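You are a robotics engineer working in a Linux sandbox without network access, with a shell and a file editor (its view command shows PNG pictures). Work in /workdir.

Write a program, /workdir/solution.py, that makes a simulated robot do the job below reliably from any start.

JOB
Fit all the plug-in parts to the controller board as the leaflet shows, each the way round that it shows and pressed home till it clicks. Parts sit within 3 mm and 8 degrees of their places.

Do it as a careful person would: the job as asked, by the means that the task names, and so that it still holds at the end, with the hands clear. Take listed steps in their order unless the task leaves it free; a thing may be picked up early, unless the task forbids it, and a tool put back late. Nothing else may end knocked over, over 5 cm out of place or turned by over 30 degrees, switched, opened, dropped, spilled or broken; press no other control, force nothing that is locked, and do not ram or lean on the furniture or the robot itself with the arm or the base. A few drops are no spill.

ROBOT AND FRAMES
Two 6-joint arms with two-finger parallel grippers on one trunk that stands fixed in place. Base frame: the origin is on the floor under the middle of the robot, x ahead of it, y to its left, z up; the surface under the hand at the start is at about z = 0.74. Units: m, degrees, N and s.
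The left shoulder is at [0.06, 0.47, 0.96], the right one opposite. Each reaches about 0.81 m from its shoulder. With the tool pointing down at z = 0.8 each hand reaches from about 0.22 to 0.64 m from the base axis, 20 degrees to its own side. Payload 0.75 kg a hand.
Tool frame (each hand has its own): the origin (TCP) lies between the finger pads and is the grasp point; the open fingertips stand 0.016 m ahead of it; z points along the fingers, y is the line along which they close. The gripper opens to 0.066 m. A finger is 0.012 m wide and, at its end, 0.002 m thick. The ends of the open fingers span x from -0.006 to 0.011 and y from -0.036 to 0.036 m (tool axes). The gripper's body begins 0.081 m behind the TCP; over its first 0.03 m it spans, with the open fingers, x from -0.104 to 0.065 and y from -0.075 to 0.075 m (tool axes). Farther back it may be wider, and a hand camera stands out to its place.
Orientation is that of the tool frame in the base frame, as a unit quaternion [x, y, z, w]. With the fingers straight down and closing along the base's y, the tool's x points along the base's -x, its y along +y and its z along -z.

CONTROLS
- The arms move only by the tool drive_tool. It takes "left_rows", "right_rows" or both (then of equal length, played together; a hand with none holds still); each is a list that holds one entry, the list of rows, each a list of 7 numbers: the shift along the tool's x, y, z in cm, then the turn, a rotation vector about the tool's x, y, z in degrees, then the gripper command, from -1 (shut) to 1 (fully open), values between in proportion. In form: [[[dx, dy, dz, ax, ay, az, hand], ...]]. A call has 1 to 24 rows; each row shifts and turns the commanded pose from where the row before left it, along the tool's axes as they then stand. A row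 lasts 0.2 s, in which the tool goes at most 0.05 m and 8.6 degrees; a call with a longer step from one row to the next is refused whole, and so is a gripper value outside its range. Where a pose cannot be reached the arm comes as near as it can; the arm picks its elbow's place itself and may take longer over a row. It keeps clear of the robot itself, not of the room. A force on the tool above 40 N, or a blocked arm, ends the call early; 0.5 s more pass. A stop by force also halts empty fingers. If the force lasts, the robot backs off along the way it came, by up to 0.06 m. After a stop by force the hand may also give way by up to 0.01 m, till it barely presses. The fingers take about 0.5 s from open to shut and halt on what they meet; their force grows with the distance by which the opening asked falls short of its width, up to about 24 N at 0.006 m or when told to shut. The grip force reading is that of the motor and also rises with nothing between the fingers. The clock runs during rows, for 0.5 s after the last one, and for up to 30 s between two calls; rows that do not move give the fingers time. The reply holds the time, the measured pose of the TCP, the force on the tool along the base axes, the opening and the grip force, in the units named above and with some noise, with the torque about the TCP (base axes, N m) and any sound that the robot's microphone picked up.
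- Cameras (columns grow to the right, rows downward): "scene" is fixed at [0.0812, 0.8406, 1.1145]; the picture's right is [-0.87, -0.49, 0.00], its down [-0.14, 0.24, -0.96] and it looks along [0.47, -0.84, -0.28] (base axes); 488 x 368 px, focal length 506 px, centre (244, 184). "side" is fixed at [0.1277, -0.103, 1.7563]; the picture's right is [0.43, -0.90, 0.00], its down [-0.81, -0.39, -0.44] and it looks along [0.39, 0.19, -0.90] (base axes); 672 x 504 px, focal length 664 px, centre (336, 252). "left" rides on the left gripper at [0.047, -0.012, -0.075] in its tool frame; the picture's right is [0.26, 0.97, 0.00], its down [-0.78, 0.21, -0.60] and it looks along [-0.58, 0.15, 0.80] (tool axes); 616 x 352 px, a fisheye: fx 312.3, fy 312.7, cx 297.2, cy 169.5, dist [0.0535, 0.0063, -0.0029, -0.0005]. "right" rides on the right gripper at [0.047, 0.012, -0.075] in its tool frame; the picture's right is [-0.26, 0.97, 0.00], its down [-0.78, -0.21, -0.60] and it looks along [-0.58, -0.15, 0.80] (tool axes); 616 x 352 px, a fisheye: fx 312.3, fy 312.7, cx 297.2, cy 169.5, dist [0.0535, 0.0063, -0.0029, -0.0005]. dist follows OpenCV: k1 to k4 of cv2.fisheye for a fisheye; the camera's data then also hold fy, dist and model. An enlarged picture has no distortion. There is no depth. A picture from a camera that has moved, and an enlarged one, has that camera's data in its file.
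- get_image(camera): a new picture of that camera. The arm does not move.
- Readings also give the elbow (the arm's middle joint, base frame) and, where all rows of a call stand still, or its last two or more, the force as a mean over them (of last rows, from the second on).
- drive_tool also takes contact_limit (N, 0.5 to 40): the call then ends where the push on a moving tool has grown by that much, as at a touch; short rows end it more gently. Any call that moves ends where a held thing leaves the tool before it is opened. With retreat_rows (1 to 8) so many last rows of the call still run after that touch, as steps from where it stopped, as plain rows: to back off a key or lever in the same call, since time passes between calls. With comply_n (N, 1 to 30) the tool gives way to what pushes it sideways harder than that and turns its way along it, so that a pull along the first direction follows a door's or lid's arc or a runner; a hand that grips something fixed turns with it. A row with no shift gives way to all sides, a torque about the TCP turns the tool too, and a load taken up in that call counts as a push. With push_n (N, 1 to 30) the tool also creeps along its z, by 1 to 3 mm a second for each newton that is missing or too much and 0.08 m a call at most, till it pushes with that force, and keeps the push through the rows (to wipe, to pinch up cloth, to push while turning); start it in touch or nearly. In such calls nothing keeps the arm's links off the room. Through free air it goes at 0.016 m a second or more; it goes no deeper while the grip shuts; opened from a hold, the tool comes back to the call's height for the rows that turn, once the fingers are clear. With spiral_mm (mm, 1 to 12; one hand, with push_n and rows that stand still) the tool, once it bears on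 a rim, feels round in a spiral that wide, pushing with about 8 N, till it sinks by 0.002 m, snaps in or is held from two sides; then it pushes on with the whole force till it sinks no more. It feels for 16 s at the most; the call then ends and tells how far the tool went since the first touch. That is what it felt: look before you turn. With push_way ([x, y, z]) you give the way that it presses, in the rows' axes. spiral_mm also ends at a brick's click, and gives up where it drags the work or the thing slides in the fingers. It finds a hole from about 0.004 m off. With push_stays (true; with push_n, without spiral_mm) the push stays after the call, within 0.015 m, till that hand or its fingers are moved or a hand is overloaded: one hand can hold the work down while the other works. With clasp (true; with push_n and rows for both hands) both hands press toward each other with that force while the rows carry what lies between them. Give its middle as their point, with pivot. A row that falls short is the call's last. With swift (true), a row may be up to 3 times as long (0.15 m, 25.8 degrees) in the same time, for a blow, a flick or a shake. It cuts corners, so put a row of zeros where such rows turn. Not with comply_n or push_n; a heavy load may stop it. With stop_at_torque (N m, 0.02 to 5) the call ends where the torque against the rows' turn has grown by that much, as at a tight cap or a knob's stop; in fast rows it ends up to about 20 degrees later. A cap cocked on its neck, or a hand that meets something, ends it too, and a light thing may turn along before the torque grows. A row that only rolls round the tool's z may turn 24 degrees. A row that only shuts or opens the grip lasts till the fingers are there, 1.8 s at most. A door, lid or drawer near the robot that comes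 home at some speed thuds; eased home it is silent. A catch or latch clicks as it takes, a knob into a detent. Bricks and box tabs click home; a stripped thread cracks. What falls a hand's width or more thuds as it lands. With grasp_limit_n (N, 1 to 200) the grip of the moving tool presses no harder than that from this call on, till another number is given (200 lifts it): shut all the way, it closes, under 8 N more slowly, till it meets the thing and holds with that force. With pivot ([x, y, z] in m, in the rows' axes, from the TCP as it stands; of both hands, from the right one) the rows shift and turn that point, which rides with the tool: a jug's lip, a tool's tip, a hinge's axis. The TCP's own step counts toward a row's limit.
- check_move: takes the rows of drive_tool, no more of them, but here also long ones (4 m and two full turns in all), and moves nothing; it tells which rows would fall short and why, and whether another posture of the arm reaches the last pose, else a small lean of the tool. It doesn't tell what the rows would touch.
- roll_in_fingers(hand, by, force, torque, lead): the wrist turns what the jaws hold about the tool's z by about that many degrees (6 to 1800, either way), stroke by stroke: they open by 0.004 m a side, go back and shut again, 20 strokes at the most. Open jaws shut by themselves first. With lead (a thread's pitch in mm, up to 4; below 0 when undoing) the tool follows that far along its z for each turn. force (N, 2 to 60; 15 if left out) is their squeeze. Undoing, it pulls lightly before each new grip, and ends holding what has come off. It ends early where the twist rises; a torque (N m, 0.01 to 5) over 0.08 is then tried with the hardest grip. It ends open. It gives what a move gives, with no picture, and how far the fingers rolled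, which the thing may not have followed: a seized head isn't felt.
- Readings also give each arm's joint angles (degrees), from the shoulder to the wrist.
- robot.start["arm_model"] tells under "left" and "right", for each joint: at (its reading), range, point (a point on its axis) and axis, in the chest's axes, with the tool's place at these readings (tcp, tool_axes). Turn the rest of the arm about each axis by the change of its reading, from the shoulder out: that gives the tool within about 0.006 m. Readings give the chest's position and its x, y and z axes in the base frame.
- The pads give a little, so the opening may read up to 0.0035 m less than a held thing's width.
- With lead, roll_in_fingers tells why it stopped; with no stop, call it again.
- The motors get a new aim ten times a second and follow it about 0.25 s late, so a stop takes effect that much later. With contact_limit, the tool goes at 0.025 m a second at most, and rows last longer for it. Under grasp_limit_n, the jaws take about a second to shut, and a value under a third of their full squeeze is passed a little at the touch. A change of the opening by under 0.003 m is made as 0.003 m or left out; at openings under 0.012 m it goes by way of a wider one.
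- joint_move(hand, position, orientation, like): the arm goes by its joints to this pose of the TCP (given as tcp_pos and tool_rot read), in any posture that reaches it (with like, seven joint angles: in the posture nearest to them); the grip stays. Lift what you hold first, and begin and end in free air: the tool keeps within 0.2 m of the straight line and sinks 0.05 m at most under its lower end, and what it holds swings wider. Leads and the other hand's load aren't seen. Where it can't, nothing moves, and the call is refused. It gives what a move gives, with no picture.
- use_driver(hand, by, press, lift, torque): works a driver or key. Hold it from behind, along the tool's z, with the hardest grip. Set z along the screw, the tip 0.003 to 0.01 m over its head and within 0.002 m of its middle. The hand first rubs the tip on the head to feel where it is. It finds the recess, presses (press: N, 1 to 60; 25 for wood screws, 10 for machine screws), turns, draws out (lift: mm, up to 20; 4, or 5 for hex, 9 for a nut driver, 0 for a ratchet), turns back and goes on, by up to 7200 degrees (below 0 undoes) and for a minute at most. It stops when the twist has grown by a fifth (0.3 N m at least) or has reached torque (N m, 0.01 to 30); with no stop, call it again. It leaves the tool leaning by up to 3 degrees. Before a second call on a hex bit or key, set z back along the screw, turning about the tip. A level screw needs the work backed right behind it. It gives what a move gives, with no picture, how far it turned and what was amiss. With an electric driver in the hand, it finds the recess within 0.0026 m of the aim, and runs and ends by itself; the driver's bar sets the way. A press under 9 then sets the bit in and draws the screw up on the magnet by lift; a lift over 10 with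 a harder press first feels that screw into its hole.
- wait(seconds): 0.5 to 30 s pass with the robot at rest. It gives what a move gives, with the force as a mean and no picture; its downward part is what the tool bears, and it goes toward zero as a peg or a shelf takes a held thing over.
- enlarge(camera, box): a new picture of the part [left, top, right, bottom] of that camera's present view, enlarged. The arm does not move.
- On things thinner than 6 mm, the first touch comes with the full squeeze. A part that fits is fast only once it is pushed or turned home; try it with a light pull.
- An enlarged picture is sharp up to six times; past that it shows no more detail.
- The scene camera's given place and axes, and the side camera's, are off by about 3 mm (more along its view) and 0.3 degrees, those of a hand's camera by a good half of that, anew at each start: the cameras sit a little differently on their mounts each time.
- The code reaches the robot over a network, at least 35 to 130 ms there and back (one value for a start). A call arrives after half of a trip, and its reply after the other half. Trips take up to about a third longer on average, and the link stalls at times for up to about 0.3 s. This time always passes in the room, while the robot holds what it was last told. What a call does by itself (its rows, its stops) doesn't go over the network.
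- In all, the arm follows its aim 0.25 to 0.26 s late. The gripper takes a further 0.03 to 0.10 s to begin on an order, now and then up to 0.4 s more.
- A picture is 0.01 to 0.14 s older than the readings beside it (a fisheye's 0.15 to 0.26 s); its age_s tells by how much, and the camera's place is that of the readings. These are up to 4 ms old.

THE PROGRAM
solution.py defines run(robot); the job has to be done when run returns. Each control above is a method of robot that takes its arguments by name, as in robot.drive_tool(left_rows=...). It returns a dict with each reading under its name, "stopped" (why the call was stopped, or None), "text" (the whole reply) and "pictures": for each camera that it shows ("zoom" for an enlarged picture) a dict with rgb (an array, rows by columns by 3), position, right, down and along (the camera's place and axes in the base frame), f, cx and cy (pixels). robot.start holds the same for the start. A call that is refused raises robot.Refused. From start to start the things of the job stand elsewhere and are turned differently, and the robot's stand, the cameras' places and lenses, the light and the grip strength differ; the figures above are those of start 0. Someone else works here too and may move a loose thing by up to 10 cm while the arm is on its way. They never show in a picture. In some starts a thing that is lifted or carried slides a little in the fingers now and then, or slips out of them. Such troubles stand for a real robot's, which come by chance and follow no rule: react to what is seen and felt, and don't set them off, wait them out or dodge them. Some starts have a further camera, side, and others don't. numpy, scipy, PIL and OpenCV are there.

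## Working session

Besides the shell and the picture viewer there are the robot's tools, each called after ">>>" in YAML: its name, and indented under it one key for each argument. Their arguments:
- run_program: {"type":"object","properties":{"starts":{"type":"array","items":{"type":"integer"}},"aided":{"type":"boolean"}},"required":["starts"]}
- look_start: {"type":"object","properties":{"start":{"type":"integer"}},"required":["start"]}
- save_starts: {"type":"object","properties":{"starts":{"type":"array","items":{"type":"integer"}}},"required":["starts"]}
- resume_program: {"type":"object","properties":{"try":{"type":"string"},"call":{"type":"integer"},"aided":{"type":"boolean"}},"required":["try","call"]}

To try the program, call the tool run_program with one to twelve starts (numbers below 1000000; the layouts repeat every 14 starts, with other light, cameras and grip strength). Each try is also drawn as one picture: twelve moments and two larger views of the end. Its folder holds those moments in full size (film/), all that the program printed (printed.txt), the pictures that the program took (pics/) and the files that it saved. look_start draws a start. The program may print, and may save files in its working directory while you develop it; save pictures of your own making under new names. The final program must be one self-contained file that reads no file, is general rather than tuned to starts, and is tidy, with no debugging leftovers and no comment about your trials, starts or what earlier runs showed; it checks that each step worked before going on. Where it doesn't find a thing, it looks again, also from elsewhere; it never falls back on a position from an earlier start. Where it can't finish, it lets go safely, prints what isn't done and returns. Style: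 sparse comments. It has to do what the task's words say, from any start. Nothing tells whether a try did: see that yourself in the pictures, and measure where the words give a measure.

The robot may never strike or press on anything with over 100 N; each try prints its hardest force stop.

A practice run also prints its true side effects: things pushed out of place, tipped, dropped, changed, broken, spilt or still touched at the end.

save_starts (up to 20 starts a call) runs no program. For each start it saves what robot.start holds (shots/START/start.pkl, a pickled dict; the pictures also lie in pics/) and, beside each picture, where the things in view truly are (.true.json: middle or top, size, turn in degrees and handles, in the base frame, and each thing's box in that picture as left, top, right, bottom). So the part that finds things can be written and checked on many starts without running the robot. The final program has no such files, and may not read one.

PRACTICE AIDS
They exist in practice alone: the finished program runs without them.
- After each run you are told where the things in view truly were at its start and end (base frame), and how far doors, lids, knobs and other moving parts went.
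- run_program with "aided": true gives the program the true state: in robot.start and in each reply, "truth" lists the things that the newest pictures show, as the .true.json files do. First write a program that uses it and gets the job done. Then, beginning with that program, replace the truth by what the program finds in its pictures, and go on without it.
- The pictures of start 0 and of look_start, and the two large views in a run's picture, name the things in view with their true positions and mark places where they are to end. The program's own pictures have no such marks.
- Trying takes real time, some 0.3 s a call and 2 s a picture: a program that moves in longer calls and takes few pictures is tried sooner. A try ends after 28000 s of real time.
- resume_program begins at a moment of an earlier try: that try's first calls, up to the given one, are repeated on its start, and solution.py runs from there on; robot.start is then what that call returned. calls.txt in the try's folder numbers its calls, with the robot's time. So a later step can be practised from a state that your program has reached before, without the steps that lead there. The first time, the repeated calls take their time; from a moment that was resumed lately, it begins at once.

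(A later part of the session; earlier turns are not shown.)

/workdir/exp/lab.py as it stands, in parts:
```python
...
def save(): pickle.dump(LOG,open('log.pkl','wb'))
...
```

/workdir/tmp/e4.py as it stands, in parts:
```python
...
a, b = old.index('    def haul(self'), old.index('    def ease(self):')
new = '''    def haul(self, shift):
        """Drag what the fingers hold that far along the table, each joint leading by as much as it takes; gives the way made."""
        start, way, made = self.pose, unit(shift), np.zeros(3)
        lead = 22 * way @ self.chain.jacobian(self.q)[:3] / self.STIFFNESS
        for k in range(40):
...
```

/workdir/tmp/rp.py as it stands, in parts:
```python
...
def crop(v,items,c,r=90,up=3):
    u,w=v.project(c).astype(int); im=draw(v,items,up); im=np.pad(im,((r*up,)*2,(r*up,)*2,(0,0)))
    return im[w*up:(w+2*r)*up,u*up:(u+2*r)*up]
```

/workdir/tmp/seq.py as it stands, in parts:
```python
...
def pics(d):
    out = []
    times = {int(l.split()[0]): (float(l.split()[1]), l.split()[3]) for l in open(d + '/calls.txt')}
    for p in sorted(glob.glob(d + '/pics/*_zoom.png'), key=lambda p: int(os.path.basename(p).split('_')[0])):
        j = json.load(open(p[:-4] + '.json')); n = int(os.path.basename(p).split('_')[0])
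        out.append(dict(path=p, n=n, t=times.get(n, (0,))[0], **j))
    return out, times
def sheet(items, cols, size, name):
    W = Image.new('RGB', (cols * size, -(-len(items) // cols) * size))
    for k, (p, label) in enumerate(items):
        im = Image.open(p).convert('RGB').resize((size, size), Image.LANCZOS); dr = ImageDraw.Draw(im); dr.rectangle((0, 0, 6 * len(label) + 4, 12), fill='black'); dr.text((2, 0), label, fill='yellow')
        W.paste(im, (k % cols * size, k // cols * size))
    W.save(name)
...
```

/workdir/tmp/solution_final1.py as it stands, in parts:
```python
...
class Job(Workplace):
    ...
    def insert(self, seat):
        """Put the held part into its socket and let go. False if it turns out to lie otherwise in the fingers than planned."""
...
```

View /workdir/tmp/a.png

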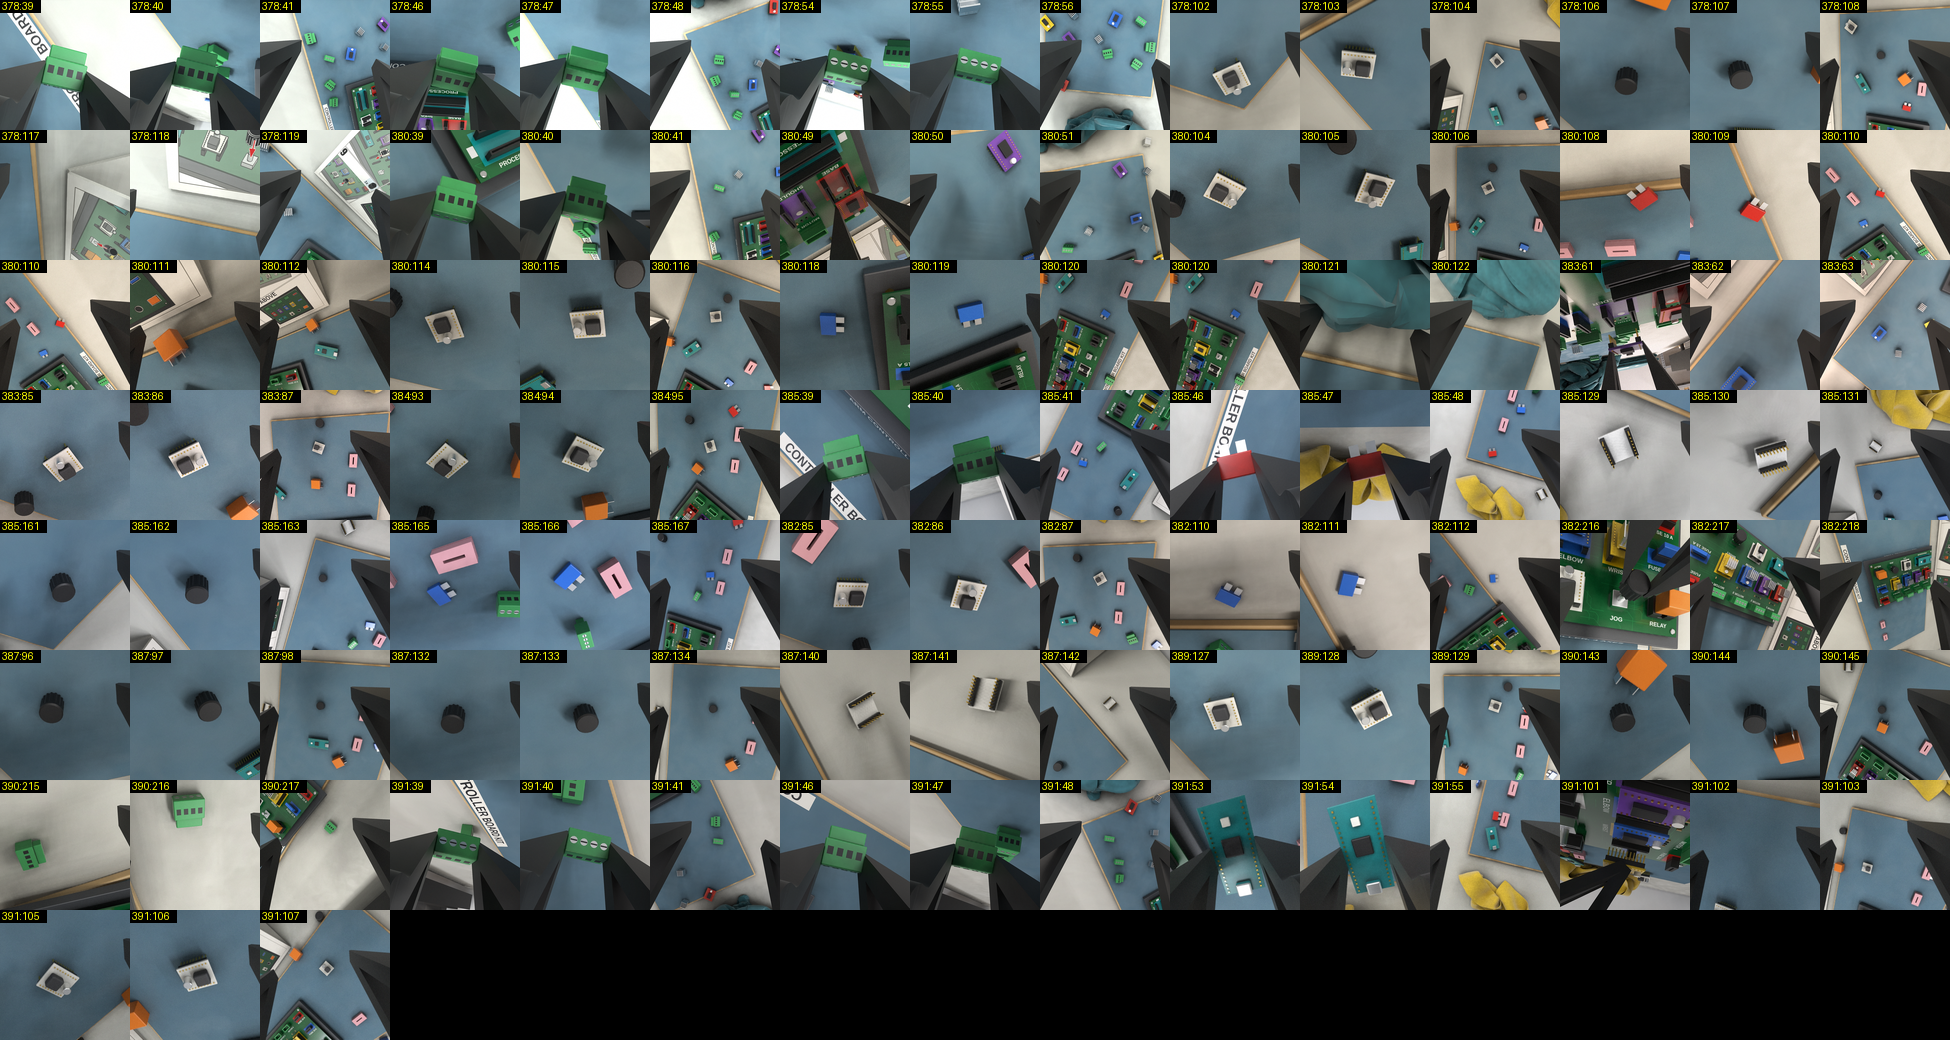

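View /workdir/tmp/b.png

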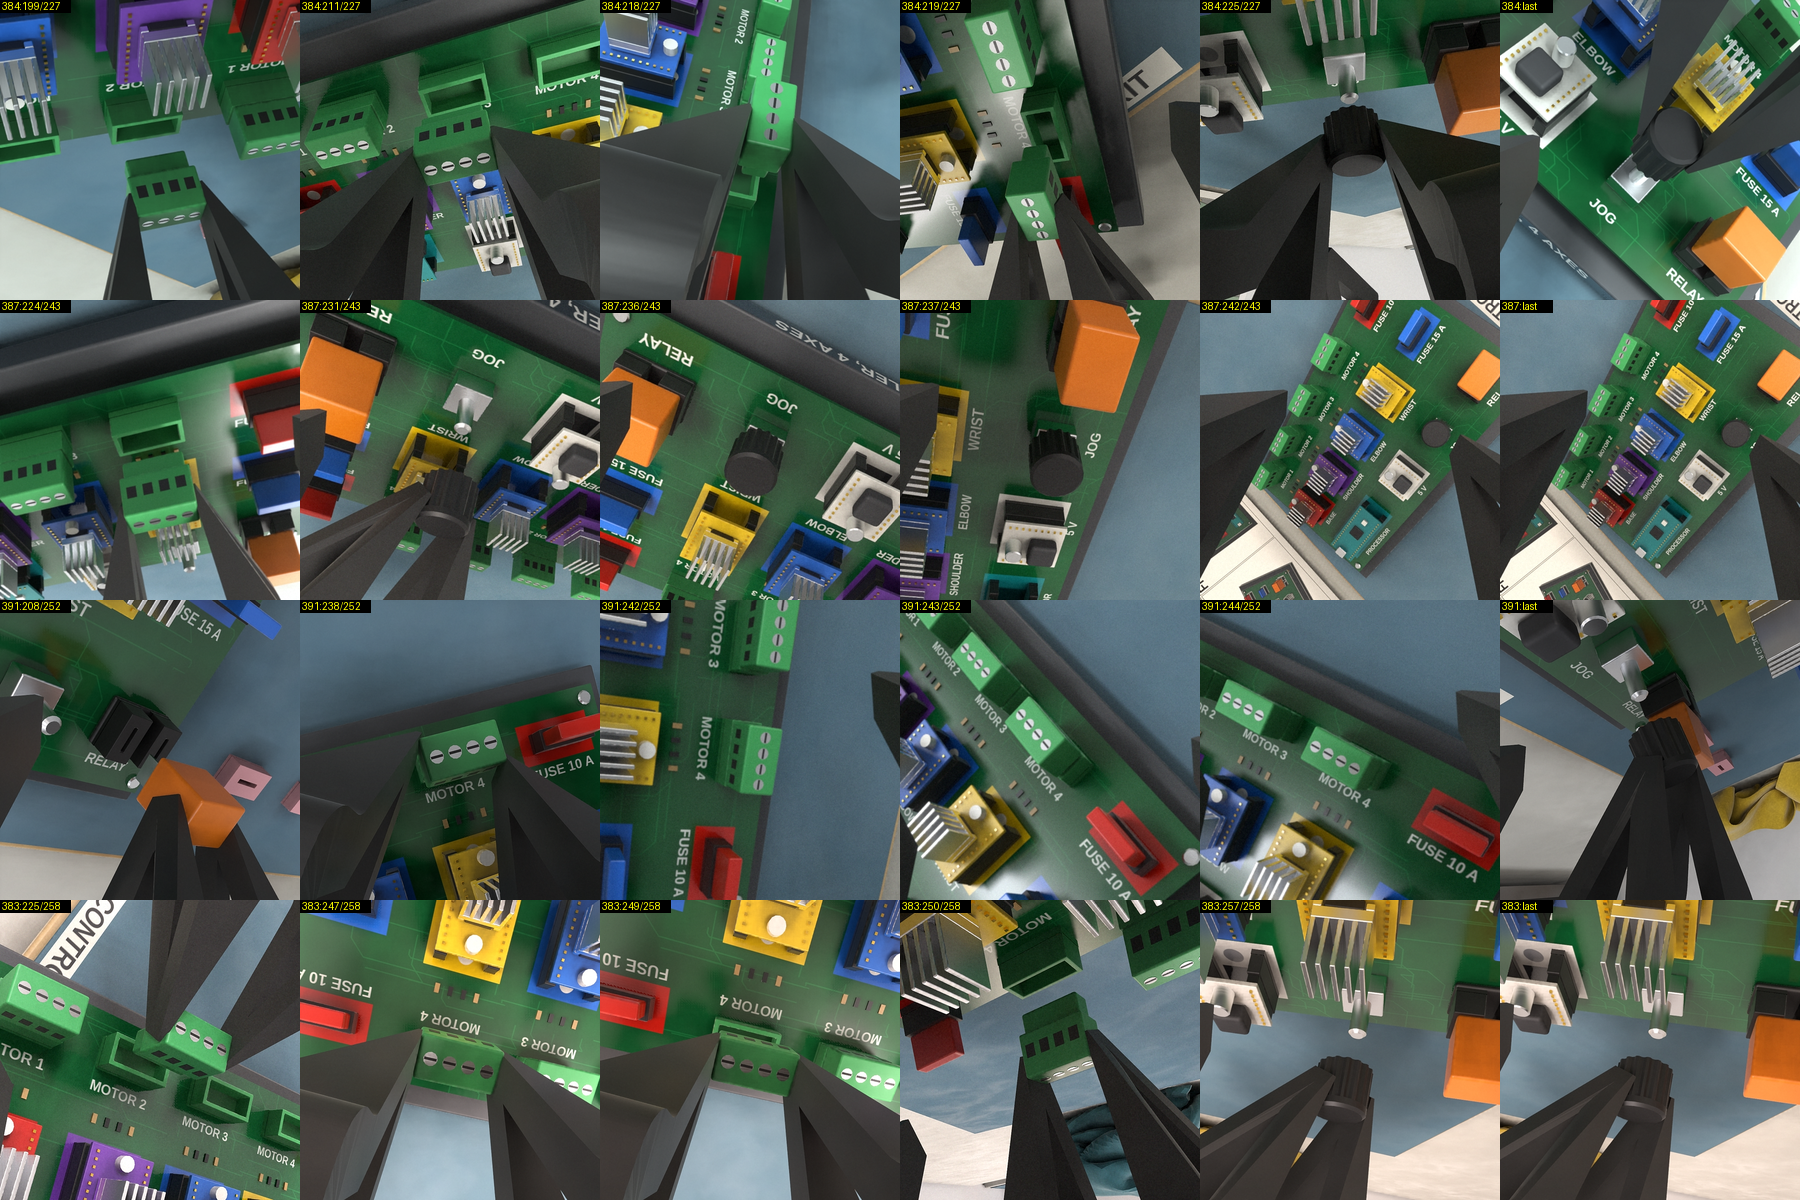

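```bash
cd /workdir && python3 - <<'EOF'
import sys; sys.path.insert(0,'tmp')
from seq import *
P,times=pics('runs/044_start387')
print([(k,P[k]['n']) for k in range(229,243)], len(times))
c=[(n,t,c) for n,(t,c) in times.items() if t>2380]
s=''; 
for n,t,x in c: s+={'drive_tool':'d','wait':'','enlarge':'[P]','joint_move':'<J>'}[x]
print(s)
sheet([(P[k]['path'],'387:%d'%k) for k in range(230,242)],6,270,'tmp/a.png')
A=Image.open('tmp/a.png'); B=Image.open('runs/044_start391/film.png').convert('RGB').crop((0,600,1280,1000)).resize((1620,506),Image.LANCZOS)
W=Image.new('RGB',(1620,540+506)); W.paste(A,(0,0)); W.paste(B,(0,540)); W.save('tmp/a.png')
EOF
```

```text
[(229, 1420), (230, 1425), (231, 1427), (232, 1430), (233, 1432), (234, 1446), (235, 1448), (236, 1456), (237, 1459), (238, 1463), (239, 1479), (240, 1483), (241, 1486), (242, 1513)] 1441
ddddddddd[P]ddd[P][P]d[P][P]dddddddddddd[P][P]ddd<J>dd[P]d[P]d[P]dddddddddddddd[P]dd[P]d[P]ddddddddddddddddddddddddd[P]d
```

View /workdir/tmp/a.png

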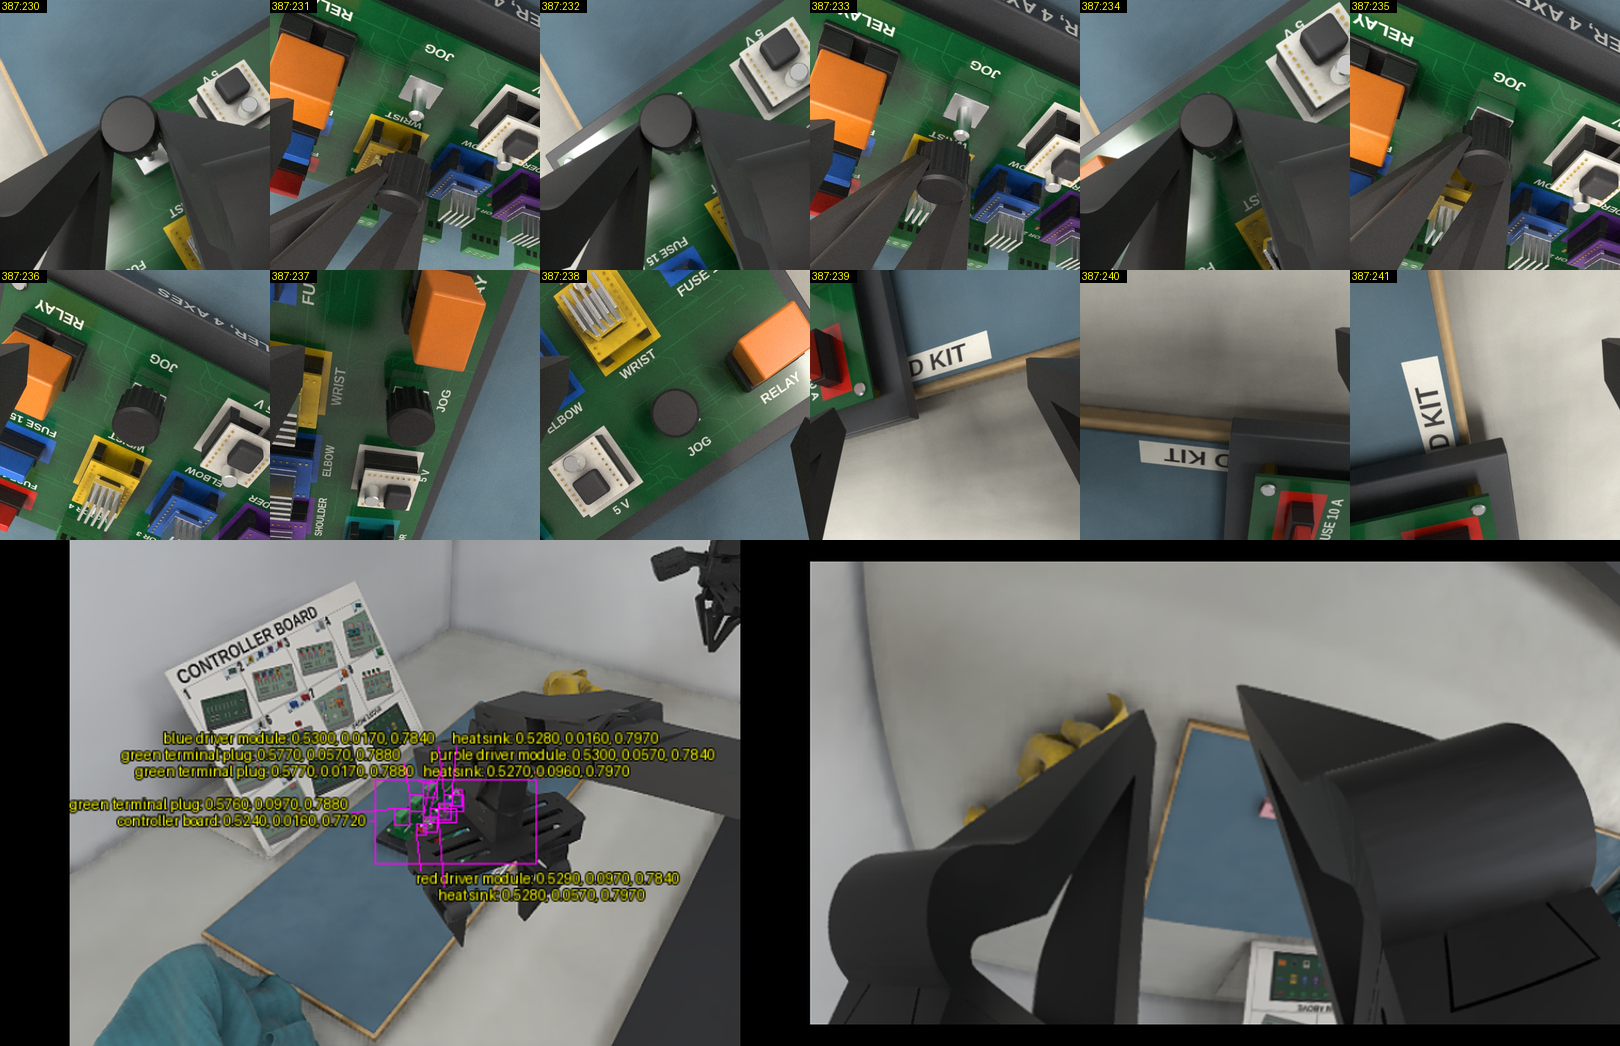

